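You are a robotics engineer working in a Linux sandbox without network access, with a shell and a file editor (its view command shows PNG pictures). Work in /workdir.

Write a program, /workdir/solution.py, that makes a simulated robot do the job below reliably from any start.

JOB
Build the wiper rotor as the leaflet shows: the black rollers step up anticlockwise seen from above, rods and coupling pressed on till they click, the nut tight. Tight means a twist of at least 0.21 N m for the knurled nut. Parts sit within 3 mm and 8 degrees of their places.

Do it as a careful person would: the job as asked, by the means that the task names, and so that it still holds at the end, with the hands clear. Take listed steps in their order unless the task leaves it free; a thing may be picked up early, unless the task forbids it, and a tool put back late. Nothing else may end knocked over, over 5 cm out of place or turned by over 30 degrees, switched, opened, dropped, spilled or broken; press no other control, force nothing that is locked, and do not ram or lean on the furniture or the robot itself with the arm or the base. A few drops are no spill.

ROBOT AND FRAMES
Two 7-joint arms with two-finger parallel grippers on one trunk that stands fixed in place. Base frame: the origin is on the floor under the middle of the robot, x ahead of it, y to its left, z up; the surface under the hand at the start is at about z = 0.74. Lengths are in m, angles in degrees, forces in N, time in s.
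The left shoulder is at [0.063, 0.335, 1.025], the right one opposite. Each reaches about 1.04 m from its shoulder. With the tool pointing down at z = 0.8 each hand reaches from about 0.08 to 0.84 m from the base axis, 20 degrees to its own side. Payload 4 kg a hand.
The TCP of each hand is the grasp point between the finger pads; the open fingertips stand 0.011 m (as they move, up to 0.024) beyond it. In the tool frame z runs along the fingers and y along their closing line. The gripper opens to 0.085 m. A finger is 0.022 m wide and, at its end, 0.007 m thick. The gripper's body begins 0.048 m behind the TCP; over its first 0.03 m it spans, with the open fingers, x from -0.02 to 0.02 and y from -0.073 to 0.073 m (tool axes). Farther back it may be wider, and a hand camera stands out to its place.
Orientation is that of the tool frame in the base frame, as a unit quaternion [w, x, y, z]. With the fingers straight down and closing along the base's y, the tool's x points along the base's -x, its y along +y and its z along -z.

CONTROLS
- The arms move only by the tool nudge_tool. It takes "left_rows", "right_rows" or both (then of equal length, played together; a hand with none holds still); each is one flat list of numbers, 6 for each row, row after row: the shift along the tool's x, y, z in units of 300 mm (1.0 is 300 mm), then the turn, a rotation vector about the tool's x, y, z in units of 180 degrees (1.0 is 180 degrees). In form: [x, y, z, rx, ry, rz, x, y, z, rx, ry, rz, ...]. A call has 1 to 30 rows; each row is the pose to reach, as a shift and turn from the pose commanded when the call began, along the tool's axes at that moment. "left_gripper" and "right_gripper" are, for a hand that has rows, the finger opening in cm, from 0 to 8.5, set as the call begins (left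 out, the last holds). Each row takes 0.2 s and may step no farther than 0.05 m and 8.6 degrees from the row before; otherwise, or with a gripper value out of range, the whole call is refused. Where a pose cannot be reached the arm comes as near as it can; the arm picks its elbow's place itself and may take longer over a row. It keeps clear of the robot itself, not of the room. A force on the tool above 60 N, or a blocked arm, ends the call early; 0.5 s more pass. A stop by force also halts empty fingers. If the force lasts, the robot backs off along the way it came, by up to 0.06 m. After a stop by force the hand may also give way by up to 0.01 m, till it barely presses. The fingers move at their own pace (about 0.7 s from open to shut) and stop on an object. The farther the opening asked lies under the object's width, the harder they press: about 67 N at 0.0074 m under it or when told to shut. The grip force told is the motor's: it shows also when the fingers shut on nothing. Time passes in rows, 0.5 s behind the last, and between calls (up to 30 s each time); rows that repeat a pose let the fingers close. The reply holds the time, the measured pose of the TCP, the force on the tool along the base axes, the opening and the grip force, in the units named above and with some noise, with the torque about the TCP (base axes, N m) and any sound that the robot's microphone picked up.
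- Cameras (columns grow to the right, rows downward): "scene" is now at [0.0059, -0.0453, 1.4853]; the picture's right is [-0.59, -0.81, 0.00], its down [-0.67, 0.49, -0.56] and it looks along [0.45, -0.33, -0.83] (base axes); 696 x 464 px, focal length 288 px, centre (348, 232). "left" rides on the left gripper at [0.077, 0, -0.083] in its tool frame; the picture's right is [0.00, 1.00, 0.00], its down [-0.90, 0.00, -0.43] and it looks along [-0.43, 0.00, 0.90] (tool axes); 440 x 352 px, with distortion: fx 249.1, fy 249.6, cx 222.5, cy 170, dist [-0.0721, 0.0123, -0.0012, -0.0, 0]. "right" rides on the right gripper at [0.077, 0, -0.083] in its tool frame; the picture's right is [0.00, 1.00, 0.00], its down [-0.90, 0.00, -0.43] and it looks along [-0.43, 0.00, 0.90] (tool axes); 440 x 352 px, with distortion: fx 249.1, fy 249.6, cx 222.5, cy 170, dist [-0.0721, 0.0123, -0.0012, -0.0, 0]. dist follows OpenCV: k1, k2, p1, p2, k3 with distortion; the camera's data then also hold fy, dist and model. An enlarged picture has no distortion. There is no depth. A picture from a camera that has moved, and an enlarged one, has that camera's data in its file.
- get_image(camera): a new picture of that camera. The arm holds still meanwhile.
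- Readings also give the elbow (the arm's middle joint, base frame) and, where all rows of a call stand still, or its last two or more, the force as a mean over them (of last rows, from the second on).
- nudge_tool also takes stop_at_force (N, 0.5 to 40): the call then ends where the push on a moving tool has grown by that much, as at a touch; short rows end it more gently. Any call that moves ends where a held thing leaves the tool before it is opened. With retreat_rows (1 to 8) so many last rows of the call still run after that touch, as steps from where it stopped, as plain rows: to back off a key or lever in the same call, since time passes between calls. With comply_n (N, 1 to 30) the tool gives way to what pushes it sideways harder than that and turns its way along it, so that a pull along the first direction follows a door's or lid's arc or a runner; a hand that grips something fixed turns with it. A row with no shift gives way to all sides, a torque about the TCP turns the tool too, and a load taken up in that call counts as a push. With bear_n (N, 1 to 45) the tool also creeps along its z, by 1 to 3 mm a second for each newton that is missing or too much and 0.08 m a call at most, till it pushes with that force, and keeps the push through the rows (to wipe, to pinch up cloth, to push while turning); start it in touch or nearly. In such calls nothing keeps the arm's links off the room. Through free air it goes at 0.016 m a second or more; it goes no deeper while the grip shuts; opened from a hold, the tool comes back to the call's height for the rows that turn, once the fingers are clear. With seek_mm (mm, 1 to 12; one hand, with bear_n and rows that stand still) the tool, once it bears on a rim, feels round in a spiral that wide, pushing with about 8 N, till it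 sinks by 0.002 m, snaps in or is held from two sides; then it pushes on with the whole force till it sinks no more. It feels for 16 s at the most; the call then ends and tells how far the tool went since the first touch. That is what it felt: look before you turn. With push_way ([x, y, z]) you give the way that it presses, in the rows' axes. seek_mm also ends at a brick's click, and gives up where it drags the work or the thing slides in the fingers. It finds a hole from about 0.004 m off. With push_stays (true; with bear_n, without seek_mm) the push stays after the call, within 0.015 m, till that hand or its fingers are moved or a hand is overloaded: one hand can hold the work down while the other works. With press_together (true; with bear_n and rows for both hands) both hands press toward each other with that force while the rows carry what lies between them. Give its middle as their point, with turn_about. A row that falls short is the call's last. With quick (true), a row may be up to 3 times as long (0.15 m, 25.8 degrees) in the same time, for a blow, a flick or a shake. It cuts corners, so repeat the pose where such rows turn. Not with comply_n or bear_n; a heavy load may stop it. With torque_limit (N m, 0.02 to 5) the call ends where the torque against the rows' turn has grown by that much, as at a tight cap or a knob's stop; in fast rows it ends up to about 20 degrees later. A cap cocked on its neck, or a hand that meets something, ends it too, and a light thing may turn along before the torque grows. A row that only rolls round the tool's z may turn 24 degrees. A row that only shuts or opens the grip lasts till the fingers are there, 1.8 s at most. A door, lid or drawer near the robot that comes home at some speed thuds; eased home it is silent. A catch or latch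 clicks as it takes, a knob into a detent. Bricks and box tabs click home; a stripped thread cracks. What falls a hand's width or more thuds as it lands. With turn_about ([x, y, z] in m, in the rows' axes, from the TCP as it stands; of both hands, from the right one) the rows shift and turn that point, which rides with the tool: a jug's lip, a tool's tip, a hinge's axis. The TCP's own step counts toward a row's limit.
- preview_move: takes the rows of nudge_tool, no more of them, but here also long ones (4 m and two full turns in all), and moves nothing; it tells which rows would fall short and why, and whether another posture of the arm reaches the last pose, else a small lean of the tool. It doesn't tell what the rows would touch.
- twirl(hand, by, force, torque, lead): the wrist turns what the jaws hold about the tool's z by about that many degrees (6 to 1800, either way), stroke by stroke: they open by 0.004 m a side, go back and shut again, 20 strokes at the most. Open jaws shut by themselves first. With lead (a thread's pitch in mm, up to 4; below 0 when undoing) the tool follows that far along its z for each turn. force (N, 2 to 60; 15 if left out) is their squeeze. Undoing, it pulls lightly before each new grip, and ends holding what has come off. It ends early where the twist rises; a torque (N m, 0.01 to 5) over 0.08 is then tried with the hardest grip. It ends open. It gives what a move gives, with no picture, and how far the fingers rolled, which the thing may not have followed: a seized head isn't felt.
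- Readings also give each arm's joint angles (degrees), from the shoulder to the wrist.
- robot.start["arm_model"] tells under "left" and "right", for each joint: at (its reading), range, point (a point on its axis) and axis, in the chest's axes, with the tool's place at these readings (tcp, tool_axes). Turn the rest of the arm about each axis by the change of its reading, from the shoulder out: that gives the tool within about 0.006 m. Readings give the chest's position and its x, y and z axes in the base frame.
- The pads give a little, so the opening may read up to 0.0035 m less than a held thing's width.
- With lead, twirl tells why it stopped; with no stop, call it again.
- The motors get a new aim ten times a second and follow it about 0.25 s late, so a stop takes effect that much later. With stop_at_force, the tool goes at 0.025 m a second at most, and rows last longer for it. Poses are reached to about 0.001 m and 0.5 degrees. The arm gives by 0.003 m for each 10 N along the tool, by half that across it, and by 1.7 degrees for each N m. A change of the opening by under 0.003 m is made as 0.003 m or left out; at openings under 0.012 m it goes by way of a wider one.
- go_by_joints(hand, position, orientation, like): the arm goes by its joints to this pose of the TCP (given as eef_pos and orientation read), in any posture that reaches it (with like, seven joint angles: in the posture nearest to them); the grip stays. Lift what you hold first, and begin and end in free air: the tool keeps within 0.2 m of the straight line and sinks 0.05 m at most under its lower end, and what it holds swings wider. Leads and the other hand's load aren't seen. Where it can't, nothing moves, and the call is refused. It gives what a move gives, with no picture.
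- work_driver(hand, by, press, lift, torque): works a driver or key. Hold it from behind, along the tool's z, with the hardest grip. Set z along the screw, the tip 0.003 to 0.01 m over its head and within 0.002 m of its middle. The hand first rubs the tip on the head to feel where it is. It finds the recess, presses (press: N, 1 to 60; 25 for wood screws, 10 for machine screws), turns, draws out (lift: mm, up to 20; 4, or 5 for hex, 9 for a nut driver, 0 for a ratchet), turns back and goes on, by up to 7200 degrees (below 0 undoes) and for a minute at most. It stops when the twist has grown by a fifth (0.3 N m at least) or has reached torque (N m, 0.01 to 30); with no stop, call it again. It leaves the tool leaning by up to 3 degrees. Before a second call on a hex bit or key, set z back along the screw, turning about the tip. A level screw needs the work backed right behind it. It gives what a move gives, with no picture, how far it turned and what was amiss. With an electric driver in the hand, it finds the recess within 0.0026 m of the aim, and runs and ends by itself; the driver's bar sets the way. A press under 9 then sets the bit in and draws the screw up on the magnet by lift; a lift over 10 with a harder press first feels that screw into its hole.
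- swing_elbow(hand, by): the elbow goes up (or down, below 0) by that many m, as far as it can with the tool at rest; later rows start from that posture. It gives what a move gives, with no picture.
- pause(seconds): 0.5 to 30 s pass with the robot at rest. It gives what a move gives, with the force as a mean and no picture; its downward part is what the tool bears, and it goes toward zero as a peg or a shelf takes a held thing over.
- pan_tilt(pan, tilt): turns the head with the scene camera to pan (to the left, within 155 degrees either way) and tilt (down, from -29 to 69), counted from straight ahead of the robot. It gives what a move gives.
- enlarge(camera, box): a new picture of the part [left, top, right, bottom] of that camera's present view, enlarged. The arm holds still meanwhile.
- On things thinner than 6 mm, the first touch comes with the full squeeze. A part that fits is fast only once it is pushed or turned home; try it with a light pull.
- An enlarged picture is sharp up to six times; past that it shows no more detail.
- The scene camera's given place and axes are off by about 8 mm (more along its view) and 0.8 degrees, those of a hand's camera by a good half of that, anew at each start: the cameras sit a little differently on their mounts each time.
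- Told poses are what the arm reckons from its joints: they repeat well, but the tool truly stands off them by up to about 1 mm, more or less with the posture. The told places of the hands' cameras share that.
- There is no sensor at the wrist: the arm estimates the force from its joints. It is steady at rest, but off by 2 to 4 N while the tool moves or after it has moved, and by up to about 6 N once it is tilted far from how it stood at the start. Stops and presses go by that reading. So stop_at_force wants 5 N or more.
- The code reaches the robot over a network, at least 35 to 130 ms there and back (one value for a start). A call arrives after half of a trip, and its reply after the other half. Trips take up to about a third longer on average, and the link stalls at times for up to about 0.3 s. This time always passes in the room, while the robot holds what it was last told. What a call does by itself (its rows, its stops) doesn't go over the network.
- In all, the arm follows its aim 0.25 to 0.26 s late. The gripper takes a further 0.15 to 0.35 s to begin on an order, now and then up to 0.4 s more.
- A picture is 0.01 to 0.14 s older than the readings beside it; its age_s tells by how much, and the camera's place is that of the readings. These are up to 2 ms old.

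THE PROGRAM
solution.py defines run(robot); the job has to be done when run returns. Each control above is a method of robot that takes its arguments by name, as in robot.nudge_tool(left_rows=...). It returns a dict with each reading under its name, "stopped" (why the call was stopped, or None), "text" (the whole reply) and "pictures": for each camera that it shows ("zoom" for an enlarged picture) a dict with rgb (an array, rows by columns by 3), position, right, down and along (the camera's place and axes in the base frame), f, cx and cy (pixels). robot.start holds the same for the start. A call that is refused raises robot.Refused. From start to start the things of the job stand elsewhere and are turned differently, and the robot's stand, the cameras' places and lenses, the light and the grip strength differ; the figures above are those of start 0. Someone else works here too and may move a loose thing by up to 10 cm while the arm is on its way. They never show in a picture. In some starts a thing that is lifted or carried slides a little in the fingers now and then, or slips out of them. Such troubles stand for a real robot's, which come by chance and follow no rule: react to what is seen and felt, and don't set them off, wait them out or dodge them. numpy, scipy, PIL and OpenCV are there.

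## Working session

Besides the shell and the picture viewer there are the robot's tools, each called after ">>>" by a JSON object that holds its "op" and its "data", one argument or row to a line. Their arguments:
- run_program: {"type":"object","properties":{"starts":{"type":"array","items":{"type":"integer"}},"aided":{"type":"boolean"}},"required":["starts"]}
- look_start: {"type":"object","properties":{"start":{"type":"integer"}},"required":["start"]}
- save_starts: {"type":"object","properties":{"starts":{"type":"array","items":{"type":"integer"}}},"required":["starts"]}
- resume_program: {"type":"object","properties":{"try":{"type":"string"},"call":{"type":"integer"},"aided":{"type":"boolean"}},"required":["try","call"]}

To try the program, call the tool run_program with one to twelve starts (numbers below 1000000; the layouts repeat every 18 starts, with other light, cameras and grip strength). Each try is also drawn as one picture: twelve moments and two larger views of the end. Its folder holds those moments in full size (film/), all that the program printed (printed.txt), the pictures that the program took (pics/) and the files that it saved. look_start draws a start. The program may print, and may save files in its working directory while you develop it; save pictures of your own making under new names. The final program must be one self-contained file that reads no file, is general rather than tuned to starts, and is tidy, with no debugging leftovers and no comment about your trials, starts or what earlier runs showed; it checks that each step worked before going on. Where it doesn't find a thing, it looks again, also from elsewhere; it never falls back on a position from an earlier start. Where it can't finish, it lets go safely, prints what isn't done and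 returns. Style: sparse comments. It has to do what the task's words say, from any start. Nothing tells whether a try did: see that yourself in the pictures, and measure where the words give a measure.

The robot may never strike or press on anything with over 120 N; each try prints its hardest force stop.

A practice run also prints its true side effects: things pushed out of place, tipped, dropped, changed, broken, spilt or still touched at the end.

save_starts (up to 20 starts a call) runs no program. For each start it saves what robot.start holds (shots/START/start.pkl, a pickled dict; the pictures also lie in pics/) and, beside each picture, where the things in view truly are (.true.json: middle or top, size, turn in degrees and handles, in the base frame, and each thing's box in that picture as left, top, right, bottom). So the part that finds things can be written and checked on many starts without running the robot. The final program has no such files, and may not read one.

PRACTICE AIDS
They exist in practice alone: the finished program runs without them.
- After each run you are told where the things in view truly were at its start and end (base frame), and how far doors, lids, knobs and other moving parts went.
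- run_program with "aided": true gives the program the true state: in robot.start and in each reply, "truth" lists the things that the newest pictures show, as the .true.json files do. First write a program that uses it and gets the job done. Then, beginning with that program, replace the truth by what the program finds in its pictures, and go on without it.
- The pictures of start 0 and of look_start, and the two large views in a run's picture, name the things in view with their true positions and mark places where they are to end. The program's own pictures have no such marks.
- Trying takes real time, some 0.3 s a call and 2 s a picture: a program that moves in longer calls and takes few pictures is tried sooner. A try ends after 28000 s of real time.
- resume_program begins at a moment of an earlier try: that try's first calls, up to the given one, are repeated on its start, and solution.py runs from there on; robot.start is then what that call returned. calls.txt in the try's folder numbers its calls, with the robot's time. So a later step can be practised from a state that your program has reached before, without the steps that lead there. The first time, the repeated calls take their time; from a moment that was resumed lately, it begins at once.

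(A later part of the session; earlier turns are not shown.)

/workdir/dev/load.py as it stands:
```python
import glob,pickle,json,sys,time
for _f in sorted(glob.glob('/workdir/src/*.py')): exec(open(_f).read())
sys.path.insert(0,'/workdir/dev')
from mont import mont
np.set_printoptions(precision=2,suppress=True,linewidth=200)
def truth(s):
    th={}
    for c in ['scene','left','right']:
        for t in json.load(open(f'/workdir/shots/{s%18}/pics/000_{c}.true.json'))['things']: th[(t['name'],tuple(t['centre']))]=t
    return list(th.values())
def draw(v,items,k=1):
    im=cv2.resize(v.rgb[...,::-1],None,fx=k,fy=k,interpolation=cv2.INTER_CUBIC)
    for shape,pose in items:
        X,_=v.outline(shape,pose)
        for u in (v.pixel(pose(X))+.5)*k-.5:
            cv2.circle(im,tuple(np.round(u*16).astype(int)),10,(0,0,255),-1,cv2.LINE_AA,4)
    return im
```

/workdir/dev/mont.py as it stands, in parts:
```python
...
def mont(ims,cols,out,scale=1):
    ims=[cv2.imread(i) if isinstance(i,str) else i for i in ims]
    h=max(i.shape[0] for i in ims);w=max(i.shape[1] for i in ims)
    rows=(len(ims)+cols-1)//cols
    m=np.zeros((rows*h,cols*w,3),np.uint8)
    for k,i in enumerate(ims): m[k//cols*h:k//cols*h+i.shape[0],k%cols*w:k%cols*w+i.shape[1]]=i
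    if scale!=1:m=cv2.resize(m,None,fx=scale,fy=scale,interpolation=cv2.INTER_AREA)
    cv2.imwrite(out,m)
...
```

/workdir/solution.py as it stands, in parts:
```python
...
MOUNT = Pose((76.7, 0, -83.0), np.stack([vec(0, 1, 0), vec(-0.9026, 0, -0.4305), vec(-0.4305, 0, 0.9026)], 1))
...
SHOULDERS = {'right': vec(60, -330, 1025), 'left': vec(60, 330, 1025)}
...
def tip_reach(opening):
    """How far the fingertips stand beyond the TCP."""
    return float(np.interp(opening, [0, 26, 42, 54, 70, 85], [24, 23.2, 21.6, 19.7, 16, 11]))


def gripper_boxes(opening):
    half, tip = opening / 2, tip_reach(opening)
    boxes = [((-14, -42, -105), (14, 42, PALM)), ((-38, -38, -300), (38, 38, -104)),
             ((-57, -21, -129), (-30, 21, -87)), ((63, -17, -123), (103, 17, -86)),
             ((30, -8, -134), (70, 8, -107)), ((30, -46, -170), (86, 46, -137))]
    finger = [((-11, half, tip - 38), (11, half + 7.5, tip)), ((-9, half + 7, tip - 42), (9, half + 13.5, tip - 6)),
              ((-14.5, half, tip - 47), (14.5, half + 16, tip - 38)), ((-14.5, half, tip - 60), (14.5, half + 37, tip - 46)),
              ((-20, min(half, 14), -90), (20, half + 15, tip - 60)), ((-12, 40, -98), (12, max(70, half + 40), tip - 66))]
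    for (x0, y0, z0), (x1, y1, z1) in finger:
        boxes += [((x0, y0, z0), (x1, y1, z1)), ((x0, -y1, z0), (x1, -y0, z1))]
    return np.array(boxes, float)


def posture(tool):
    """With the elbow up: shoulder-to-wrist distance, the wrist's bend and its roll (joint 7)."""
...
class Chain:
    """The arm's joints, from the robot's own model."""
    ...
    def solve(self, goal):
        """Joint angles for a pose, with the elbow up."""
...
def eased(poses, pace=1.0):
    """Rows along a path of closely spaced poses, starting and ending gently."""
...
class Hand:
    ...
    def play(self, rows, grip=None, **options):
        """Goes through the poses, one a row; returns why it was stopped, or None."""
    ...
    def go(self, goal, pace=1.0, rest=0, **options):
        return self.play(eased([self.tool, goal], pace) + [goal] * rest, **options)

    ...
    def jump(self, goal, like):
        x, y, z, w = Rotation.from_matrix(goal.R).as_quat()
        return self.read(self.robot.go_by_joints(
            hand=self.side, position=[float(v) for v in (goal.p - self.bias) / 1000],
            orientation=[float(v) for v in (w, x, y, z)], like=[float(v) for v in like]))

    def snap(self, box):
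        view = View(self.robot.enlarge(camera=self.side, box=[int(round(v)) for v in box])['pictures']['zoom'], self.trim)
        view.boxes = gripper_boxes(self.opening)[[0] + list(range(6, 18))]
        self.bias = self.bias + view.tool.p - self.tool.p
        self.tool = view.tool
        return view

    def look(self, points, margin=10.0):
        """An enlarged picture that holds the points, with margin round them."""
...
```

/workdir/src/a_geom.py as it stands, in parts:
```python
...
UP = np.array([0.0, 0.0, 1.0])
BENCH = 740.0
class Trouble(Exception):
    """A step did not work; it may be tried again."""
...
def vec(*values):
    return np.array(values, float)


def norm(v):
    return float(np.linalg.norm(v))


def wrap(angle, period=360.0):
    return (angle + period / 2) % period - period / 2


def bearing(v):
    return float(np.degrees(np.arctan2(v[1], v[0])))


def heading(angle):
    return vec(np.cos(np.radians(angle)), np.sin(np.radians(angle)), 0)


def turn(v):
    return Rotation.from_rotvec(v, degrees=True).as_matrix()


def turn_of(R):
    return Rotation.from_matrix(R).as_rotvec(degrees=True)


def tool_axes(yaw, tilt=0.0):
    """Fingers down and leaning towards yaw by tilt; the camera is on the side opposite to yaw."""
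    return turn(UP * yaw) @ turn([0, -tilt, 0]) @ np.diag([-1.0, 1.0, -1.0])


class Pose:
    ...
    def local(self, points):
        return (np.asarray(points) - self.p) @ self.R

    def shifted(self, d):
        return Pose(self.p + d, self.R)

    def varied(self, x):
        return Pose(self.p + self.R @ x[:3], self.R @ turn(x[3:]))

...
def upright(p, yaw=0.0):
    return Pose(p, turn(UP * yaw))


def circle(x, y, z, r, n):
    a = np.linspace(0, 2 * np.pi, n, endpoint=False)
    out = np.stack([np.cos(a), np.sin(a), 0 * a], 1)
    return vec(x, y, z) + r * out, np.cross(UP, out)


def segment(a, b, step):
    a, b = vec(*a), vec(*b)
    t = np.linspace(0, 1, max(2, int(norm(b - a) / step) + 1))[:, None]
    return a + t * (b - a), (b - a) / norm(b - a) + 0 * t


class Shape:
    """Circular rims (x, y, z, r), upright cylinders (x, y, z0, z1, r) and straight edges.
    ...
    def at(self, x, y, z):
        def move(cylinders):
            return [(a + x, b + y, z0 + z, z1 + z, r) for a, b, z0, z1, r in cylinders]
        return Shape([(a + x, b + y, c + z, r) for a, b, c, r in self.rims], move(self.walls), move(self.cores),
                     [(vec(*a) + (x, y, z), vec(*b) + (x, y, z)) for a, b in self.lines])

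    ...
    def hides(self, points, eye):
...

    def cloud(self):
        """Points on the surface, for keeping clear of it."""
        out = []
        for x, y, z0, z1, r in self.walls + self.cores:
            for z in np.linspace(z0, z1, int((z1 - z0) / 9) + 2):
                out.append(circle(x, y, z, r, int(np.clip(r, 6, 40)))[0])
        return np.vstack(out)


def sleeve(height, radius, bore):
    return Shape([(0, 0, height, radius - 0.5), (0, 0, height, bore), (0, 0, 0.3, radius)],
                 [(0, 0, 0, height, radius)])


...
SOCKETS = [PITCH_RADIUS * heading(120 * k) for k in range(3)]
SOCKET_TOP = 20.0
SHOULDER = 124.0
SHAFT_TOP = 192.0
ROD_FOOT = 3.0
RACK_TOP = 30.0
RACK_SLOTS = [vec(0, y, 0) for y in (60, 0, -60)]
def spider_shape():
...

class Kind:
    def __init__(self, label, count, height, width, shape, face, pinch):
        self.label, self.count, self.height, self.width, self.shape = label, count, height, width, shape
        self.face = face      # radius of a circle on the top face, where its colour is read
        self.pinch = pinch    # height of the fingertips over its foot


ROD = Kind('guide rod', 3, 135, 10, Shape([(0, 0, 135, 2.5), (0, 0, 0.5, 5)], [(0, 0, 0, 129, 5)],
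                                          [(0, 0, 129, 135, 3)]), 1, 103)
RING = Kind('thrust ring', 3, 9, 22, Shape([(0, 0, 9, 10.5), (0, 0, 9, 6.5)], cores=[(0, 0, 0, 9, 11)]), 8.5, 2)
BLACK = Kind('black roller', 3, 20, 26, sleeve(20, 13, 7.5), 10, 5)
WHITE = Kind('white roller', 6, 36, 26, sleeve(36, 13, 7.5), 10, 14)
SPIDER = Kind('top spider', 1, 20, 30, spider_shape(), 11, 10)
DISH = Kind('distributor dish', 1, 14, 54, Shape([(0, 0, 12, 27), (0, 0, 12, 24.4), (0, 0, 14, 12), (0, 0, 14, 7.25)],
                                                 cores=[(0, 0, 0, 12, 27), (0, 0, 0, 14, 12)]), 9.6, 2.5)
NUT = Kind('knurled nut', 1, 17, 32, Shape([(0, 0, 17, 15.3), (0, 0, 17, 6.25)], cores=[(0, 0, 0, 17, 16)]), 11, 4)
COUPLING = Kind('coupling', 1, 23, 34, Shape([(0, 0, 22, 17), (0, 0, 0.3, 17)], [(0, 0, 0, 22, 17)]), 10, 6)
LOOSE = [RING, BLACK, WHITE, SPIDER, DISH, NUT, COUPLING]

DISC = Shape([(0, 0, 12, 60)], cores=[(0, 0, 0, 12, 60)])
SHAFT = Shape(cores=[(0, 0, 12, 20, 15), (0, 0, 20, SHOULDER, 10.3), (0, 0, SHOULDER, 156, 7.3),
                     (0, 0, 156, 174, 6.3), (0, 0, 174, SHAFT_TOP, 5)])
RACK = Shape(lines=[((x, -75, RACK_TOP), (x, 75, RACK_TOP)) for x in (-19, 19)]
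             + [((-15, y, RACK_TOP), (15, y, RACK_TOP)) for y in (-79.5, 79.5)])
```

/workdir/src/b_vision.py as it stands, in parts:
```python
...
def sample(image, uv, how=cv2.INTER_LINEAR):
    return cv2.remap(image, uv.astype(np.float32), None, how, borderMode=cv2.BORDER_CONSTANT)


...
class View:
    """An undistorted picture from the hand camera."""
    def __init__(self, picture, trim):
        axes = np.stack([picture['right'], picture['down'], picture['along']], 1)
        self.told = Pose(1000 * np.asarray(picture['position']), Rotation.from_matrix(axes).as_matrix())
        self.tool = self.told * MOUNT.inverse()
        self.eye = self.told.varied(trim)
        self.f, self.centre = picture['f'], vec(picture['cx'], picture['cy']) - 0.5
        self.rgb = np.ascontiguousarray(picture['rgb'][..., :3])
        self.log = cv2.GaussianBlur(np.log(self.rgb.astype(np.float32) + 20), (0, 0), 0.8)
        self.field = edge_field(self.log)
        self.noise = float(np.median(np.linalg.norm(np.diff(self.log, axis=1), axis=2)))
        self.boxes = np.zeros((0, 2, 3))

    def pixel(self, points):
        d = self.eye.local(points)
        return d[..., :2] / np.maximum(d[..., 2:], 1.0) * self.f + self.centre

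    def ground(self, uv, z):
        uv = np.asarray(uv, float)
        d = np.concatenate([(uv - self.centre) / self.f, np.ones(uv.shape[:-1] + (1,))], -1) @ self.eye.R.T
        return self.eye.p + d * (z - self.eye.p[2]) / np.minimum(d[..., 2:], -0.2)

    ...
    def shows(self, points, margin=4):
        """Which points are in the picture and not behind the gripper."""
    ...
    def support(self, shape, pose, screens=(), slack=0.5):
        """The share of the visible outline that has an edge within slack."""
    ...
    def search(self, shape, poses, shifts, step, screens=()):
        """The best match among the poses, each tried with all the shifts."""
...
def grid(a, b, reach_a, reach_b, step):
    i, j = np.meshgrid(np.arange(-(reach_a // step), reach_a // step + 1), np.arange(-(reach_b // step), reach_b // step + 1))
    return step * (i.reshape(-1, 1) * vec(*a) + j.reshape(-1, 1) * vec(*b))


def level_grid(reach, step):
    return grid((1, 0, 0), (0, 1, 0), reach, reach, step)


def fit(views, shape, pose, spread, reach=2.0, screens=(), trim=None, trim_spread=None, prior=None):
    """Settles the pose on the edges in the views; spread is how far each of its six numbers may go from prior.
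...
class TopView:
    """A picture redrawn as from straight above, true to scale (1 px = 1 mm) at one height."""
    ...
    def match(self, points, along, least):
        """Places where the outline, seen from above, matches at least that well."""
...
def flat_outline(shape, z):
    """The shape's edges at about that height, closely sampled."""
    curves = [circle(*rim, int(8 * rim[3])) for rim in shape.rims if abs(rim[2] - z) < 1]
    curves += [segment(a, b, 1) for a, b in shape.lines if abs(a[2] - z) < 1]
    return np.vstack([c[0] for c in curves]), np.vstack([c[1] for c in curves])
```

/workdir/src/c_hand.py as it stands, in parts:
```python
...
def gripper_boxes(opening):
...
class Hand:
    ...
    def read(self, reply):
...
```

View /workdir/start0/pics/000_scene.png

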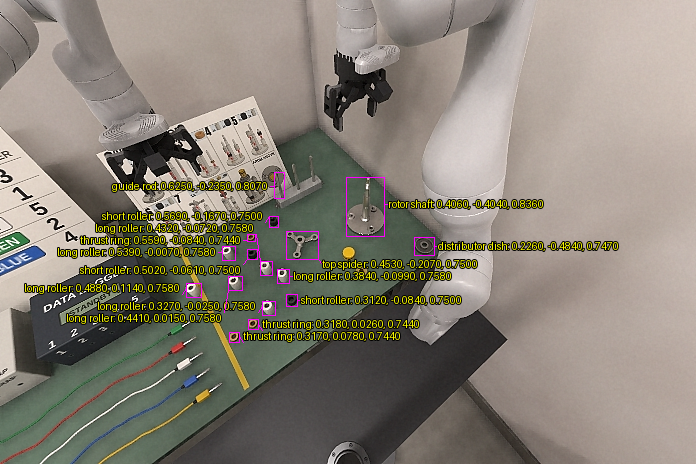

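```bash
cd /workdir; cat dev/t5.py dev/mont.py; ls pics; ls runs/004_start4 runs/004_start4/pics | head -60; python -c "
exec(open('dev/load.py').read())
for t in truth(4): print(t)
"
```

```text
exec(open('/workdir/dev/load.py').read())
names={'thrust ring':RING,'short roller':BLACK,'long roller':WHITE,'top spider':SPIDER,'distributor dish':DISH}
rows={k:[] for k in LOOSE};false={k:[] for k in LOOSE}
for s in [0,1,2,5,8,12,13,17]:
    pics=pickle.load(open(f'runs/005_start{s}/pics.pkl','rb'));T=truth(s)
    t0=time.time()
    for pic in pics:
        v=View(pic,np.zeros(6));v.boxes=gripper_boxes(85)
        px=v.rgb.reshape(-1,3).astype(float);g=np.log((px[:,1]+5)/(px[:,0]+5));mat=np.median(px[g>0.12],0)
        for k in LOOSE:
            z=max(r[2] for r in k.shape.rims) if k is not DISH else 12
            tv=TopView(v,BENCH+z)
            for sc,p in tv.match(*flat_outline(k.shape,z),0.4):
                c=v.colour(circle(p[0],p[1],BENCH+k.height,k.face,24)[0])
                if c is None: continue
                l=np.log((c+3)/(mat+3));f=[sc,l.mean(),l[0]-l[1],l[1]-l[2]]
                near=[t for t in T if np.hypot(t['centre'][0]*1000-p[0],t['centre'][1]*1000-p[1])<(22 if t['name']=='top spider' else 12) and names.get(t['name']) is k]
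                if near or (k in(NUT,COUPLING) and f[3]>.3 and sc>.6): rows[k].append(f+[s])
                else: false[k].append(f+[s,p[0],p[1]])
    print(s,mat,round(time.time()-t0,1))
for k in LOOSE:
    a=np.array(rows[k]);print(k.label,len(a),'min',a.min(0)[:4],'p10',np.percentile(a,10,0)[:4],'max',a.max(0)[:4])
    f=np.array(false[k]);lo,hi=a.min(0)[1:4]-[.2,.1,.1],a.max(0)[1:4]+[.2,.1,.1]
    if len(f):
        f=f[((f[:,1:4]>lo)&(f[:,1:4]<hi)).all(1)];print('  false',len(f),f[np.argsort(-f[:,0])][:3].round(2).tolist())
import sys,cv2,numpy as np
def mont(ims,cols,out,scale=1):
    ims=[cv2.imread(i) if isinstance(i,str) else i for i in ims]
    h=max(i.shape[0] for i in ims);w=max(i.shape[1] for i in ims)
    rows=(len(ims)+cols-1)//cols
    m=np.zeros((rows*h,cols*w,3),np.uint8)
    for k,i in enumerate(ims): m[k//cols*h:k//cols*h+i.shape[0],k%cols*w:k%cols*w+i.shape[1]]=i
    if scale!=1:m=cv2.resize(m,None,fx=scale,fy=scale,interpolation=cv2.INTER_AREA)
    cv2.imwrite(out,m)
if __name__=='__main__':
    mont(sys.argv[3:],int(sys.argv[2]),sys.argv[1])
a.png
b.png
c.png
m0.png
m1.png
m2.png
runs/004_start4:
calls.txt
film
film.png
log.pkl
pics
printed.txt
solution.py

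runs/004_start4/pics:
000_left.json
000_left.png
000_right.json
000_right.png
000_scene.json
000_scene.png
004_right.json
004_right.png
005_zoom.json
005_zoom.png
007_zoom.json
007_zoom.png
009_zoom.json
009_zoom.png
012_zoom.json
012_zoom.png
014_zoom.json
014_zoom.png
017_zoom.json
017_zoom.png
019_zoom.json
019_zoom.png
022_zoom.json
022_zoom.png
027_zoom.json
027_zoom.png
029_zoom.json
029_zoom.png
034_zoom.json
034_zoom.png
036_zoom.json
036_zoom.png
041_zoom.json
041_zoom.png
044_zoom.json
044_zoom.png
049_zoom.json
049_zoom.png
051_zoom.json
051_zoom.png
056_zoom.json
056_zoom.png
058_zoom.json
058_zoom.png
063_zoom.json
063_zoom.png
066_zoom.json
066_zoom.png
071_zoom.json
071_zoom.png
{'name': 'rotor shaft', 'centre': [0.557, -0.215, 0.836], 'size': [0.12, 0.12, 0.192], 'yaw': 82.0, 'tilt': 0, 'foot_top_z': [0.74, 0.932], 'box': [291, 97, 385, 183]}
{'name': 'thrust ring', 'centre': [0.71, -0.047, 0.744], 'size': [0.022, 0.022, 0.009], 'yaw': -133.0, 'tilt': 0, 'foot_top_z': [0.74, 0.749], 'box': [381, 196, 394, 207]}
{'name': 'short roller', 'centre': [0.652, -0.089, 0.75], 'size': [0.026, 0.026, 0.02], 'yaw': 135.0, 'tilt': 0, 'foot_top_z': [0.74, 0.76], 'box': [369, 175, 386, 187]}
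{'name': 'long roller', 'centre': [0.432, 0.013, 0.758], 'size': [0.026, 0.026, 0.036], 'yaw': -45.0, 'tilt': 0, 'foot_top_z': [0.74, 0.776]}
{'name': 'long roller', 'centre': [0.557, 0.045, 0.758], 'size': [0.026, 0.026, 0.036], 'yaw': -7.0, 'tilt': 0, 'foot_top_z': [0.74, 0.776], 'box': [446, 126, 458, 143]}
{'name': 'thrust ring', 'centre': [0.424, -0.087, 0.744], 'size': [0.022, 0.022, 0.009], 'yaw': -139.0, 'tilt': 0, 'foot_top_z': [0.74, 0.749], 'box': [404, 48, 420, 63]}
{'name': 'long roller', 'centre': [0.721, 0.006, 0.758], 'size': [0.026, 0.026, 0.036], 'yaw': 150.0, 'tilt': 0, 'foot_top_z': [0.74, 0.776], 'box': [401, 199, 424, 220]}
{'name': 'short roller', 'centre': [0.579, -0.016, 0.75], 'size': [0.026, 0.026, 0.02], 'yaw': 19.0, 'tilt': 0, 'foot_top_z': [0.74, 0.76], 'box': [414, 137, 434, 153]}
{'name': 'long roller', 'centre': [0.519, -0.008, 0.758], 'size': [0.026, 0.026, 0.036], 'yaw': 6.0, 'tilt': 0, 'foot_top_z': [0.74, 0.776], 'box': [428, 105, 457, 124]}
{'name': 'thrust ring', 'centre': [0.657, 0.045, 0.744], 'size': [0.022, 0.022, 0.009], 'yaw': 89.0, 'tilt': 0, 'foot_top_z': [0.74, 0.749], 'box': [429, 174, 443, 185]}
{'name': 'long roller', 'centre': [0.638, -0.023, 0.758], 'size': [0.026, 0.026, 0.036], 'yaw': -134.0, 'tilt': 0, 'foot_top_z': [0.74, 0.776], 'box': [401, 165, 426, 185]}
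{'name': 'long roller', 'centre': [0.341, 0.002, 0.758], 'size': [0.026, 0.026, 0.036], 'yaw': 12.0, 'tilt': 0, 'foot_top_z': [0.74, 0.776]}
{'name': 'short roller', 'centre': [0.608, 0.069, 0.75], 'size': [0.026, 0.026, 0.02], 'yaw': 7.0, 'tilt': 0, 'foot_top_z': [0.74, 0.76], 'box': [448, 152, 458, 167]}
{'name': 'top spider', 'centre': [0.38, -0.266, 0.75], 'size': [0.098, 0.088, 0.02], 'yaw': 178.0, 'tilt': 0, 'foot_top_z': [0.74, 0.76], 'box': [277, -19, 340, 54]}
{'name': 'distributor dish', 'centre': [0.407, -0.371, 0.747], 'size': [0.054, 0.054, 0.014], 'yaw': -64.0, 'tilt': 0, 'foot_top_z': [0.74, 0.754], 'box': [224, 18, 260, 57]}
{'name': 'guide rod', 'centre': [0.725, -0.235, 0.807], 'size': [0.01, 0.01, 0.135], 'yaw': -90.0, 'tilt': 0, 'foot_top_z': [0.74, 0.875], 'box': [301, 212, 311, 232]}
```

```bash
cd /workdir; python dev/mont.py pics/a.png 4 runs/004_start4/pics/0{05,07,09,12,14,17,19,22,27,29,34,36}_zoom.png; ls runs/003_start4/pics runs/002_start1/pics | grep png | tr '\n' ' '
```

```text
000_left.png 000_right.png 000_scene.png 001_zoom.png 002_zoom.png 003_zoom.png 004_zoom.png 005_zoom.png 006_zoom.png 007_zoom.png 008_zoom.png 000_left.png 000_right.png 000_scene.png 004_right.png 005_zoom.png 008_right.png 009_zoom.png 011_zoom.png 012_zoom.png 017_right.png 018_zoom.png 019_zoom.png 023_right.png 025_zoom.png 029_right.png 031_zoom.png 035_right.png 037_zoom.png 041_right.png 043_zoom.png 047_right.png 049_zoom.png 
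```

View /workdir/pics/a.png

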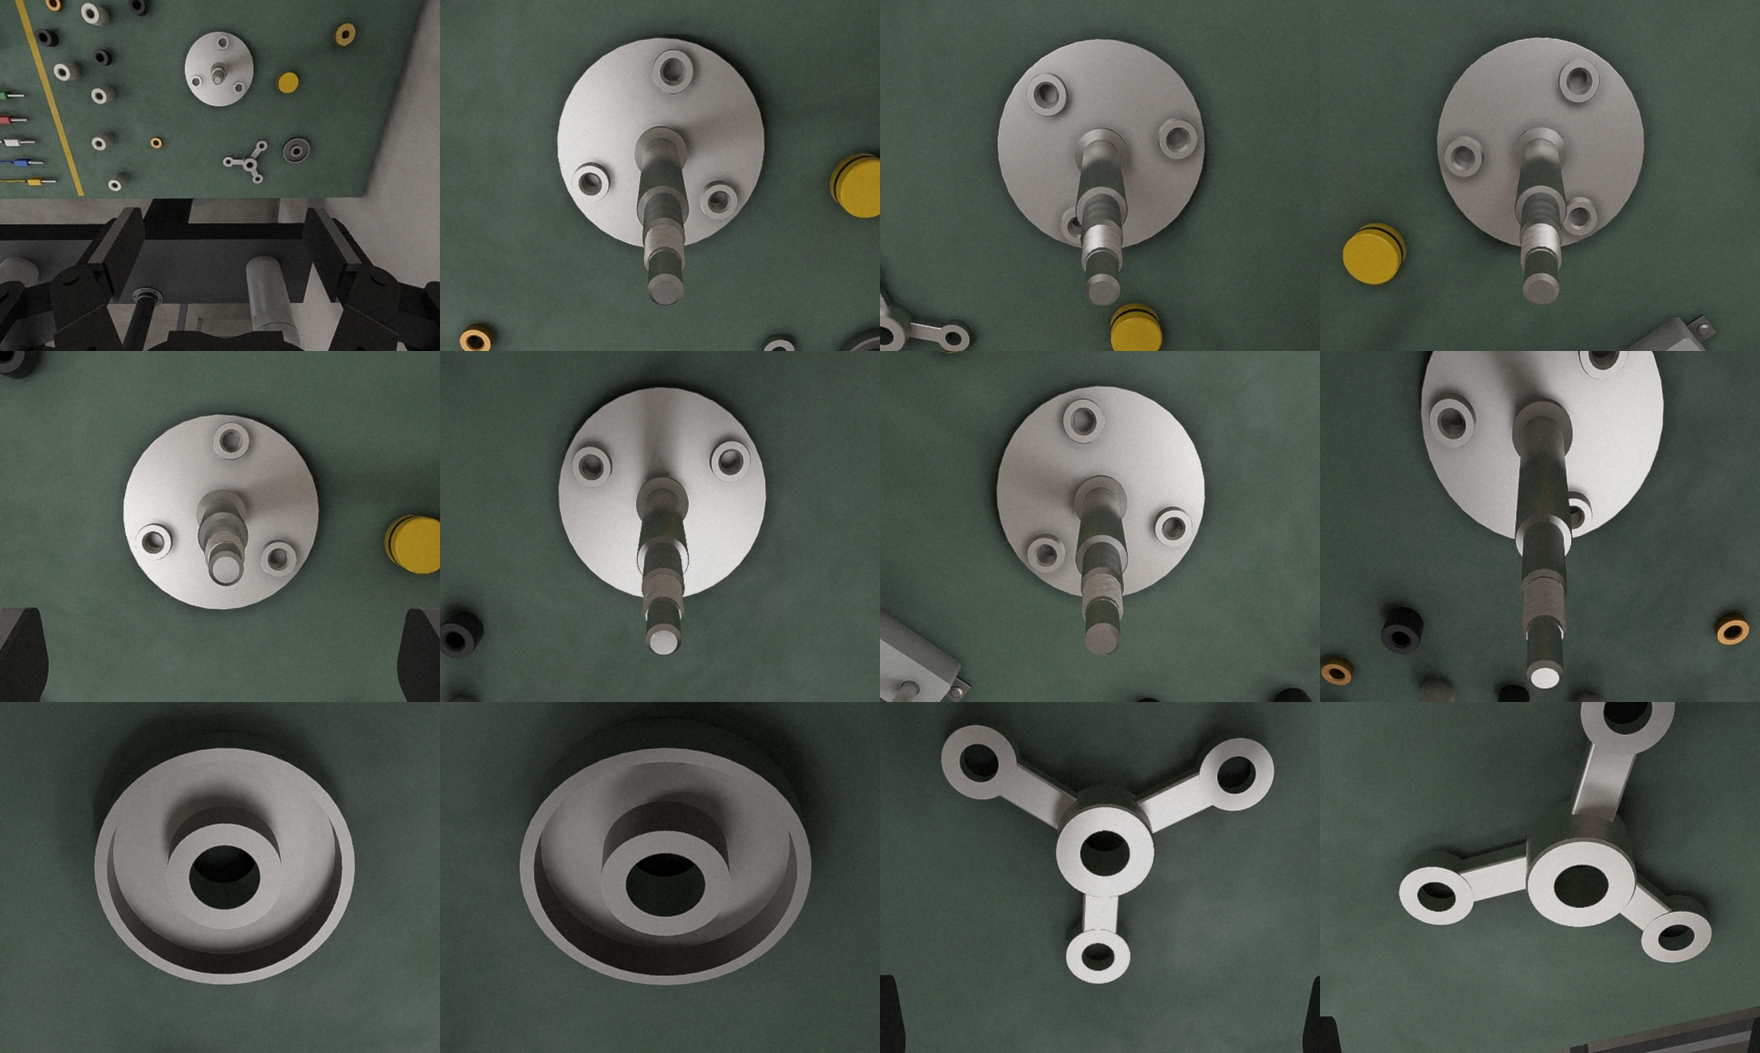

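```bash
cd /workdir; cat > src/c_find.py <<'EOF'

# ---------------------------------------------------------------- finding

class Part:
    def __init__(self, kind, pose, merit=1.0):
        self.kind, self.pose, self.merit = kind, pose, merit

    @property
    def screen(self):
        return self.kind.shape, self.pose


def tint(view, points):
    """Lightness, redness and yellowness at the points, compared with the mat."""
    colour = view.colour(points)
    if colour is None:
        return None
    ratio = np.log((colour + 3) / (view.mat + 3))
    return ratio.mean(), ratio[0] - ratio[1], ratio[1] - ratio[2]


def has_colour(view, kind, pose):
    seen = tint(view, pose(circle(0, 0, kind.height, kind.face, 24)[0]))
    return seen is not None and seen[1] > 0.05 and all(low <= v <= high for v, (low, high) in zip(seen[::2], kind.colour))


def mat_share(view, points):
    """The share of the visible points that are as green as the mat."""
    points = points[view.shows(points, 1)]
    if len(points) < 5:
        return 0.0
    red, green, _ = sample(view.log, view.pixel(points)[None])[0].T
    return float(np.mean(green - red > 0.45 * np.log((view.mat[1] + 20) / (view.mat[0] + 20))))


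def best_yaw(view, shape, p, screens=()):
    pose = view.search(shape, [upright(p, a) for a in range(0, 120, 4)], level_grid(2, 1), 2, screens)
    return fit([view], shape, pose, (3, 3, 0, 0, 0, 5), screens=screens)


def sight_rotor(view, shape):
    found = []
    for _, p in TopView(view, BENCH + 12).match(*flat_outline(DISC, 12), 0.25):
        pose = best_yaw(view, shape, vec(p[0], p[1], BENCH))
        if view.shows(pose(np.array(SOCKETS) + 12 * UP)).all():
            found.append((view.support(shape, pose, slack=0.8), pose))
    return max(found, key=lambda f: f[0], default=(0.0, None))


def sight_rack(view):
    top, found = TopView(view, BENCH + RACK_TOP), []
    points, along = flat_outline(RACK, RACK_TOP)
    for yaw in range(-9, 10, 3):
        R = turn(UP * yaw)
        found += [(score, upright((p[0], p[1], BENCH), yaw)) for score, p in top.match(points @ R.T, along @ R.T, 0.3)]
    for score, pose in sorted(found, key=lambda f: -f[0]):
        face = pose(grid((1, 0, 0), (0, 1, 0), 12, 72, 6) + RACK_TOP * UP)
        if view.shows(face).all() and mat_share(view, face) < 0.3 and mat_share(view, pose(segment((-45, -70, 0), (-45, 70, 0), 5)[0])) > 0.4:
            return score, fit([view], RACK, pose, (3, 3, 0, 0, 0, 3))
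    return 0.0, None


def sight_parts(view, kinds, screens):
    """The parts of these kinds that stand on the mat."""
    found, tops = [], {}
    for kind in kinds:
        level = kind.shape.rims[0][2]
        if level not in tops:
            tops[level] = TopView(view, BENCH + level)
        for score, p in tops[level].match(*flat_outline(kind.shape, level), kind.least):
            pose = upright((p[0], p[1], BENCH))
            if not has_colour(view, kind, pose) or mat_share(view, pose(circle(0, 0, 0, kind.width / 2 + 12, 36)[0])) < 0.3:
                continue
            if kind is SPIDER:
                pose = best_yaw(view, kind.shape, pose.p)
                if view.support(Shape(kind.shape.rims[2:]), pose, slack=0.8) < 0.5:
                    continue
            found.append(Part(kind, pose, score))
    parts, screens = [], list(screens)
    for part in sorted(found, key=lambda f: -f.merit - (f.kind in (SPIDER, DISH))):
        behind = view.ground(view.pixel(part.pose.p + part.kind.height * UP), BENCH)[None]
        if not any(shape.hides(pose.local(behind), pose.local(view.eye.p))[0] for shape, pose in screens):
            parts.append(part)
            screens.append(part.screen)
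    return parts
EOF
git init -q 2>/dev/null; mv src/c_hand.py src/d_hand.py
python - <<'EOF'
import re
s=open('/workdir/src/a_geom.py').read()
a=s.index('class Kind:'); b=s.index('LOOSE =')
new='''class Kind:
    def __init__(self, label, count, height, width, pinch, shape, face=0, colour=None, least=0.6):
        self.label, self.count, self.height, self.width, self.shape = label, count, height, width, shape
        self.pinch = pinch      # height of the fingertips over its foot
        self.face = face        # radius of a circle on the top face, where its colour is read
        self.colour = colour    # ranges of lightness and yellowness against the mat
        self.least = least      # how well its edges have to match


STEEL, YELLOW = ((-0.6, 3), (-0.4, 0.1)), ((-0.5, 3), (0.2, 3))
ROD = Kind('guide rod', 3, 135, 10, 103, Shape([(0, 0, 135, 2.5), (0, 0, 0.5, 5)], [(0, 0, 0, 129, 5)], [(0, 0, 129, 135, 3)]))
RING = Kind('thrust ring', 3, 9, 22, 2, Shape([(0, 0, 9, 10.5), (0, 0, 9, 6.5)], cores=[(0, 0, 0, 9, 11)]),
            8.5, ((0, 3), (0.03, 0.7)))
BLACK = Kind('black roller', 3, 20, 26, 5, sleeve(20, 13, 7.5), 10, ((-4, 0.3), (-0.45, 0.1)), 0.42)
WHITE = Kind('white roller', 6, 36, 26, 14, sleeve(36, 13, 7.5), 10, ((0.5, 3), (-0.4, 0.05)), 0.7)
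SPIDER = Kind('top spider', 1, 20, 30, 10, spider_shape(), 11, STEEL, 0.5)
DISH = Kind('distributor dish', 1, 14, 54, 2.5, Shape([(0, 0, 12, 27), (0, 0, 12, 24.4), (0, 0, 14, 12), (0, 0, 14, 7.25)],
                                                      cores=[(0, 0, 0, 12, 27), (0, 0, 0, 14, 12)]), 9.6, STEEL, 0.5)
NUT = Kind('knurled nut', 1, 17, 32, 4, Shape([(0, 0, 17, 15.3), (0, 0, 17, 6.25)], cores=[(0, 0, 0, 17, 16)]), 11, YELLOW, 0.7)
COUPLING = Kind('coupling', 1, 23, 34, 6, Shape([(0, 0, 22, 17), (0, 0, 0.3, 17)], [(0, 0, 0, 22, 17)]), 4, YELLOW, 0.7)
'''
s=s[:a]+new+s[b:]
s=s.replace("RACK = Shape(lines","BOSSES = Shape([(x, y, SOCKET_TOP, r) for x, y, _ in SOCKETS for r in (10.5, 6.7)],\n               cores=[(x, y, 12, SOCKET_TOP, 11) for x, y, _ in SOCKETS])\nRACK = Shape(cores=[(0, y, 0, RACK_TOP, 19) for y in range(-60, 61, 15)],\n             lines")
open('/workdir/src/a_geom.py','w').write(s)
s=open('/workdir/src/b_vision.py').read()
s=s.replace("        self.boxes = np.zeros((0, 2, 3))\n","""        self.boxes = np.zeros((0, 2, 3))
        green = self.rgb[::2, ::2][self.log[::2, ::2, 1] - self.log[::2, ::2, 0] > 0.09]
        self.mat = np.median(green, axis=0) if len(green) > 200 else vec(60, 85, 70)
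""")
open('/workdir/src/b_vision.py','w').write(s)
EOF
cat > dev/t6.py <<'EOF'
exec(open('/workdir/dev/load.py').read())
names={'thrust ring':RING,'short roller':BLACK,'long roller':WHITE,'top spider':SPIDER,'distributor dish':DISH}
ims=[]
for s in [0,1,2,5,8,12,13,17]:
    pics=pickle.load(open(f'runs/005_start{s}/pics.pkl','rb'));T=truth(s)
    t0=time.time()
    V=[View(p,np.zeros(6)) for p in pics]
    for v in V: v.boxes=gripper_boxes(85)
    ro=[sight_rotor(v,DISC+BOSSES+SHAFT) for v in V]; ra=[sight_rack(v) for v in V]
    print(s,'rotor',[round(r[0],2) for r in ro],'rack',[round(r[0],2) for r in ra])
    ro=max(ro,key=lambda r:r[0])[1];ra=max(ra,key=lambda r:r[0])[1]
    for t in T:
        if t['name']=='rotor shaft': print('  ',ro.p-1000*np.array(t['centre']),wrap(ro.yaw+90-t['yaw'],120))
        if t['name']=='guide rod' and ra: print('  ',ra(RACK_SLOTS[0])-1000*np.array(t['centre']),ra.yaw)
    scr=[(DISC+SHAFT,ro)]+([(RACK,ra)] if ra else [])
    allp=[]
    for v in V:
        P=sight_parts(v,LOOSE,scr);allp+=P
        if s in (1,8): ims.append(draw(v,[p.screen for p in P]+[(DISC+BOSSES,ro)]+([(RACK,ra)] if ra else [])))
    cl=[]
    for p in sorted(allp,key=lambda p:-p.merit):
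        for c in cl:
            if c[0].kind is p.kind and norm(c[0].pose.p-p.pose.p)<15: c.append(p);break
        else: cl.append([p])
    for k in LOOSE:
        cs=[c for c in cl if c[0].kind is k]
        out=[]
        for c in cs:
            d=min([np.hypot(*(np.array(t['centre'][:2])*1000-c[0].pose.p[:2])) for t in T if names.get(t['name']) is k],default=-1)
            out.append((len(c),round(c[0].merit,2),round(d))+(tuple(c[0].pose.p[:2].round()) if d>13 else ()))
        if len(cs)!=k.count or any(o[2]>13 for o in out): print('  ',k.label,out)
    print('   t',round(time.time()-t0,1))
mont(ims,4,'pics/a.png')
EOF
python dev/t6.py
```

```text
0 rotor [0.15, 0.82, 0.15, 0.85, 0.35, 0.3] rack [0.0, 0.0, 0.49, 0.88, 0.5, 0.82]
   [  2.46   2.92 -96.  ] 0.7243974142899674
   [ -1.4    3.67 -67.  ] 0.35125803759392815
   black roller [(3, 0.88, 5), (4, 0.86, 3), (1, 0.73, 2), (1, 0.45, 303, np.float64(663.0), np.float64(196.0))]
   white roller [(2, 0.97, 3), (1, 0.97, 4), (2, 0.97, 3), (2, 0.97, 1), (2, 0.97, 2), (2, 0.97, 3), (1, 0.71, 137, np.float64(512.0), np.float64(-183.0))]
   t 7.4
1 rotor [0.43, 0.29, 0.2, 0.28, 0.82, 0.0] rack [0.0, 0.0, 0.0, 0.0, 0.0, 0.84]
   [  5.68  -3.32 -96.  ] -0.22829160582068653
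   [  5.58  -2.79 -67.  ] -0.22654649706293
   top spider [(3, 0.97, 17, np.float64(496.0), np.float64(-335.0))]
   t 8.1
2 rotor [0.0, 0.0, 0.9, 0.0, 0.75, 0.39] rack [0.0, 0.0, 0.0, 0.0, 0.45, 0.92]
   [  3.79  -0.24 -96.  ] 0.8018177283454975
   [  3.89   0.92 -67.  ] -0.02879073121418107
   t 6.6
5 rotor [0.89, 0.2, 0.66, 0.0, 0.0, 0.27] rack [0.0, 0.0, 0.0, 0.87, 0.46, 0.84]
   [  4.73  -2.59 -96.  ] 0.2519002250936069
   [  4.63  -3.95 -67.  ] 0.4269210201637308
   t 6.9
8 rotor [0.4, 0.29, 0.18, 0.18, 0.88, 0.0] rack [0.0, 0.0, 0.0, 0.0, 0.0, 0.89]
   [  6.41  -1.99 -96.  ] 0.22593755799073278
   [  5.25  -1.1  -67.  ] 0.17067709041436802
   black roller [(2, 0.89, 6), (4, 0.88, 6), (4, 0.87, 7), (1, 0.45, 29, np.float64(488.0), np.float64(67.0))]
   top spider [(3, 0.97, 17, np.float64(496.0), np.float64(-291.0))]
   t 8.3
12 rotor [0.0, 0.0, 0.83, 0.0, 0.8, 0.33] rack [0.47, 0.0, 0.0, 0.0, 0.0, 0.92]
   [  3.41  -1.9  -96.  ] -0.6041113600645645
   [  1.66  -6.24 -67.  ] -0.17217686519129163
   black roller [(3, 0.86, 4), (1, 0.86, 4), (1, 0.57, 225, np.float64(668.0), np.float64(-120.0)), (1, 0.46, 3), (1, 0.43, 155, np.float64(672.0), np.float64(-259.0))]
   t 7.4
13 rotor [0.36, 0.1, 0.79, 0.83, 0.59, 0.64] rack [0.0, 0.0, 0.0, 0.0, 0.37, 0.94]
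   [  3.52  -0.27 -96.  ] 0.718835145970786
   [  3.44   0.56 -67.  ] 0.35744043829660893
   top spider [(2, 0.95, 14, np.float64(452.0), np.float64(-309.0))]
   t 8.2
17 rotor [0.38, 0.36, 0.9, 0.0, 0.81, 0.0] rack [0.0, 0.0, 0.0, 0.0, 0.41, 0.94]
   [ -2.89  -1.88 -96.  ] -0.04379793782845809
   [ -4.11  -0.47 -67.  ] -0.3213774606587974
   t 7.7
```

```bash
cd /workdir; python - <<'EOF'
s=open('src/a_geom.py').read()
a=s.index('    def cloud(self):'); b=s.index('def sleeve')
s=s[:a]+'''    def tops(self):
        """Points round the top of each cylinder, for keeping clear of it."""
        return np.vstack([circle(x, y, z1, r, int(np.clip(r, 8, 40)))[0] for x, y, _, z1, r in self.walls + self.cores])


'''+s[b:]
open('src/a_geom.py','w').write(s)
s=open('src/d_hand.py').read()
s=s.replace("""((30, -8, -134), (70, 8, -107)), ((30, -46, -170), (86, 46, -137))]""","""((30, -8, -134), (70, 8, -107)), ((30, -46, -170), (86, 46, -137)), ((-65, -65, -380), (65, 65, -230))]""")
s=s.replace("view.boxes = gripper_boxes(self.opening)[[0] + list(range(6, 18))]","view.boxes = np.delete(gripper_boxes(self.opening), range(1, 7), 0)")
open('src/d_hand.py','w').write(s)
EOF
cat > src/e_plan.py <<'EOF'

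# ---------------------------------------------------------------- planning

CORNERS = np.array([(i, j, k) for i in (0, 1) for j in (0, 1) for k in (0, 1)])


def extent(R, boxes):
    """How far the boxes reach from the TCP towards -x, -y and -z."""
    return -(boxes[:, CORNERS, [0, 1, 2]].reshape(-1, 3) @ R.T).min(0)


def lowest(tool, boxes, cloud, margin):
    """The least height of the TCP over this spot at which the boxes clear the cloud."""
    near = cloud[np.linalg.norm(cloud[:, :2] - tool.p[:2], axis=1) < 140 + 300 * norm(tool.R[:2, 2])]
    q, d = tool.local(near)[:, None], 1e-9 - tool.R[2]
    a, b = (boxes[:, 0] - margin - q) / d, (boxes[:, 1] + margin - q) / d
    enter, leave = np.minimum(a, b).max(-1), np.maximum(a, b).min(-1)
    return tool.p[2] + leave[enter < leave].max(initial=-1000)


def strain(tool):
    """A cost for awkward postures; infinite beyond the arm's reach."""
    span, bend, roll, swivel = posture(tool)
    if not (255 < span < 727 and 12 < bend < 114 and abs(roll) < 165 and swivel < 85):
        return np.inf
    return max(0, span - 695, 290 - span) / 12 + max(0, bend - 100, 25 - bend) / 10 + 0.4 * (roll / 120) ** 4


def within_reach(tool):
    """The same TCP, with the tool leant as far as the arm needs."""
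    for _ in range(60):
        span, bend = posture(tool)[:2]
        way = 1 if span > 727 else -1 if span < 255 or bend > 114 else 0
        if not way:
            break
        tool = Pose(tool.p, turn(way * heading(bearing(tool.p - SHOULDERS['right']) - 90)) @ tool.R)
    return tool


def outward(p):
    """The yaw at which the wrist's roll is in the middle of its range."""
    return bearing(p - SHOULDERS['right']) + 180


def sweep(start, goal):
    """Poses from start to goal; the wrist rolls the way that keeps it within its range."""
    yaws = [bearing(pose.R[:, 1]) - 90 for pose in (start, goal)]
    leans = [tool_axes(yaw).T @ pose.R for yaw, pose in zip(yaws, (start, goal))]
    rolls = [wrap(yaw - outward(pose.p)) for yaw, pose in zip(yaws, (start, goal))]
    change = turn_of(leans[0].T @ leans[1])
    poses = []
    for t in np.linspace(0, 1, 2 + int(max(norm(goal.p - start.p) / 15, abs(rolls[1] - rolls[0]) / 5, norm(change) / 4))):
        p = start.p + t * (goal.p - start.p)
        poses.append(Pose(p, tool_axes(outward(p) + rolls[0] + t * (rolls[1] - rolls[0])) @ leans[0] @ turn(t * change)))
    return poses


def taut(heights):
    """The lowest arch that lies on or above all the heights."""
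    out = np.array(heights, float)
    for i in range(len(out)):
        for j in range(i + 2, len(out)):
            out[i:j + 1] = np.maximum(out[i:j + 1], np.linspace(heights[i], heights[j], j - i + 1))
    return out


def route(start, goal, boxes, cloud, wall):
    """Straight up, over everything and straight down."""
    poses = sweep(start, goal)
    heights = np.linspace(start.p[2], goal.p[2], len(poses))
    for _ in range(4):
        poses = [within_reach(Pose((pose.p[0], pose.p[1], z), pose.R)) for pose, z in zip(poses, heights)]
        poses = [pose.shifted((0, max(0, wall + extent(pose.R, boxes)[1] - pose.p[1]), 0)) for pose in poses]
        needed = np.array([max(lowest(pose, boxes, cloud, 14), BENCH + 45 + extent(pose.R, boxes)[2]) for pose in poses])
        if (needed < heights + 1).all():
            break
        heights = taut(np.maximum(heights, needed))
    else:
        raise Trouble('there is no clear way for the hand')
    return [start] + poses + [goal]


def grasp_pose(kind, foot, yaw, tilt):
    """The tool as it grips a part that stands at foot."""
    R, slope = tool_axes(yaw, tilt), abs(np.sin(np.radians(tilt)))
    aside = np.clip(tilt / 4, -5, 5) * (kind.height < 20)
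    touch = foot + UP * (kind.pinch + (11 - abs(aside)) * slope)
    return Pose(touch - R @ (aside, 0, tip_reach(kind.width)), R)
EOF
cat > src/f_job.py <<'EOF'

# ---------------------------------------------------------------- the job

TILTS = (0, -6, 6, -12, 12, -18, 18, -25, 25, -32)
YAWS = range(0, 360, 10)
GAP = 14.0


class Seat:
    """A place on the rotor: where the part's foot ends, and the height at which it first engages."""

    def __init__(self, name, kind, foot, entry):
        self.name, self.kind, self.foot, self.entry = name, kind, foot, entry


def seats():
    """All the seats, in the leaflet's order; the sockets are counted anticlockwise."""
    rod_top = ROD_FOOT + ROD.height
    out = [Seat(f'guide rod {name}', ROD, s + ROD_FOOT * UP, SOCKET_TOP) for name, s in zip('ABC', SOCKETS)]
    out += [Seat(f'thrust ring on rod {name}', RING, s + SOCKET_TOP * UP, rod_top) for name, s in zip('ABC', SOCKETS)]
    stacks = [SOCKET_TOP + RING.height] * 3
    for layer in range(3):
        for k, (name, s) in enumerate(zip('ABC', SOCKETS)):
            kind = BLACK if k == layer else WHITE
            out.append(Seat(f'{kind.label} in layer {layer + 1} of rod {name}', kind, s + stacks[k] * UP, rod_top))
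            stacks[k] += kind.height
    height = SHOULDER
    for kind in (SPIDER, DISH, NUT, COUPLING):
        out.append(Seat(kind.label, kind, height * UP, SHAFT_TOP))
        height += kind.height
    return out


class Job:
    def __init__(self, robot):
        self.robot = robot
        self.hand, self.spare = Hand(robot, 'right'), Hand(robot, 'left')
        self.rotor = self.rack = None
        self.held = None
        self.parts, self.fitted = [], []

    # -- what is where

    def built(self):
        return sum((seat.kind.shape.at(*seat.foot) for seat in self.fitted), DISC + BOSSES + SHAFT)

    def screens(self):
        out = [(self.built(), self.rotor)] if self.rotor else []
        out += [(RACK, self.rack)] if self.rack else []
        return out + ([(self.held.kind.shape, self.hand.tool * self.held.pose)] if self.held else [])

    def cloud(self, without=None):
        out = [np.zeros((0, 3))] + [part.pose(part.kind.shape.tops()) for part in self.parts if part is not without]
        if self.rotor:
            out.append(self.rotor(self.built().tops()))
        if self.rack:
            out.append(self.rack(FURNITURE))
        return np.vstack(out)

    def wall(self):
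        return self.rack.p[1] + WALL if self.rack else -np.inf

    def boxes(self):
        boxes = gripper_boxes(self.hand.opening)
        if self.held:
            tops = self.held.kind.shape.tops()
            points = self.held.pose(np.vstack([tops, tops * (1, 1, 0)]))
            boxes = np.concatenate([boxes, [(points.min(0), points.max(0))]])
        return boxes

    def travel(self, goal, grip=None):
        path = route(self.hand.tool, goal, self.boxes(), self.cloud(), self.wall())
        if self.hand.play(eased(path, 0.8), grip=grip):
            raise Trouble('the hand was stopped on its way')
        if norm(self.hand.tool.p - goal.p) > 8:
            raise Trouble('the hand fell short of its goal')

    # -- looking round

    def survey(self, spots):
        views = []
        for x, y in spots:
            self.travel(within_reach(Pose((x, y, BENCH + 380), tool_axes(180, -8))), grip=85)
            views += [self.hand.snap(box) for box in ([0, 0, 250, 200], [190, 0, 440, 200])]
        return views

    def take_stock(self, views):
        clusters = []
        kinds = [kind for kind in LOOSE if kind.count > sum(seat.kind is kind for seat in self.fitted)]
        for view in views:
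            view.eye = view.told.varied(self.hand.trim)
            for part in sight_parts(view, kinds, self.screens()):
                if self.rack.local(part.pose.p)[0] > LEAFLET_FOOT:
                    continue
                same = [c for c in clusters if c[0].kind is part.kind and norm(c[0].pose.p - part.pose.p) < 15]
                same[0].append(part) if same else clusters.append([part])
        parts = [Part(c[0].kind, max(c, key=lambda p: p.merit).pose, sum(p.merit ** 2 for p in c)) for c in clusters]
        self.parts = [part for part in self.parts if part.kind is ROD]
        for kind in kinds:
            left = kind.count - sum(seat.kind is kind for seat in self.fitted)
            self.parts += sorted((p for p in parts if p.kind is kind), key=lambda p: -p.merit)[:left]

    def calibrate(self):
        """Finds how the camera sits on its mount from pictures of the rotor's disc."""
        views, centre = [], self.rotor.p + 12 * UP
        for roll, tilt in ((-100, -20), (-50, 8), (0, -28), (50, 8), (100, -20)):
            R = tool_axes(outward(centre) + roll, tilt)
            goal = Pose(centre - 310 * R @ MOUNT.R[:, 2] - R @ MOUNT.p, R)
            goal = within_reach(goal.shifted(UP * max(0, lowest(goal, self.boxes(), self.cloud(), 25) - goal.p[2])))
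            if goal.p[1] - extent(goal.R, self.boxes())[1] > self.wall() and strain(goal) < np.inf:
                self.travel(goal)
                views.append(self.hand.look(self.rotor(DISC.tops()), 15))
        shape = self.built()
        poses = [fit([v], shape, v.search(shape, [self.rotor], level_grid(14, 1), 1), (3, 3, 1, 0, 0, 2)) for v in views]
        return views, poses

    def prepare(self):
        self.spare.go(Pose((400, 400, BENCH + 380), tool_axes(30)))
        home = Pose((430, -170, BENCH + 380), tool_axes(190, -8))
        self.hand.jump(home, Chain(self.robot.start, 'right').solve(home))
        views = self.survey([(320, -170), (470, -170), (620, -170)])
        self.rotor = max((sight_rotor(view, self.built()) for view in views), key=lambda f: f[0])[1]
        self.rack = max((sight_rack(view) for view in views), key=lambda f: f[0])[1]
        self.parts = [Part(ROD, upright(self.rack(slot))) for slot in RACK_SLOTS]
        return views
EOF
python - <<'EOF'
s=open('/workdir/src/a_geom.py').read()
s+='''
# The bench's fixed things, from the rack's middle.
WALL = -240.0
LEAFLET_FOOT = 48.0
FURNITURE = np.vstack([
    RACK.tops(),
    [(LEAFLET_FOOT + 0.52 * z, y, z) for y in range(-60, 390, 18) for z in range(0, 290, 18)],
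    [(x, y, 100) for x in range(-170, 0, 20) for y in range(480, 600, 20)]])
'''
open('/workdir/src/a_geom.py','w').write(s)
EOF
cat > dev/build.sh <<'EOF'
#!/bin/bash
cd /workdir; cat src/*.py "$@" > solution.py; python -c "import ast;ast.parse(open('solution.py').read())"
EOF
chmod +x dev/build.sh
cat > dev/e4.py <<'EOF'

import pickle,time
np.set_printoptions(precision=2,suppress=True,linewidth=200)
def run(robot):
    J=Job(robot)
    views=J.prepare()
    cal,poses=J.calibrate()
    print([p.p for p in poses],J.hand.reply['clock'])
    pickle.dump((views,cal,poses,J.rotor,J.rack),open('cal.pkl','wb')) if False else None
    d=lambda v:dict(rgb=v.rgb,position=v.told.p/1000,right=v.told.R[:,0],down=v.told.R[:,1],along=v.told.R[:,2],f=v.f,cx=v.centre[0]+.5,cy=v.centre[1]+.5)
    pickle.dump(([d(v) for v in views],[d(v) for v in cal],[(p.p,p.R) for p in poses]),open('cal.pkl','wb'))
EOF
dev/build.sh dev/e4.py
```

```text
(no output)
```

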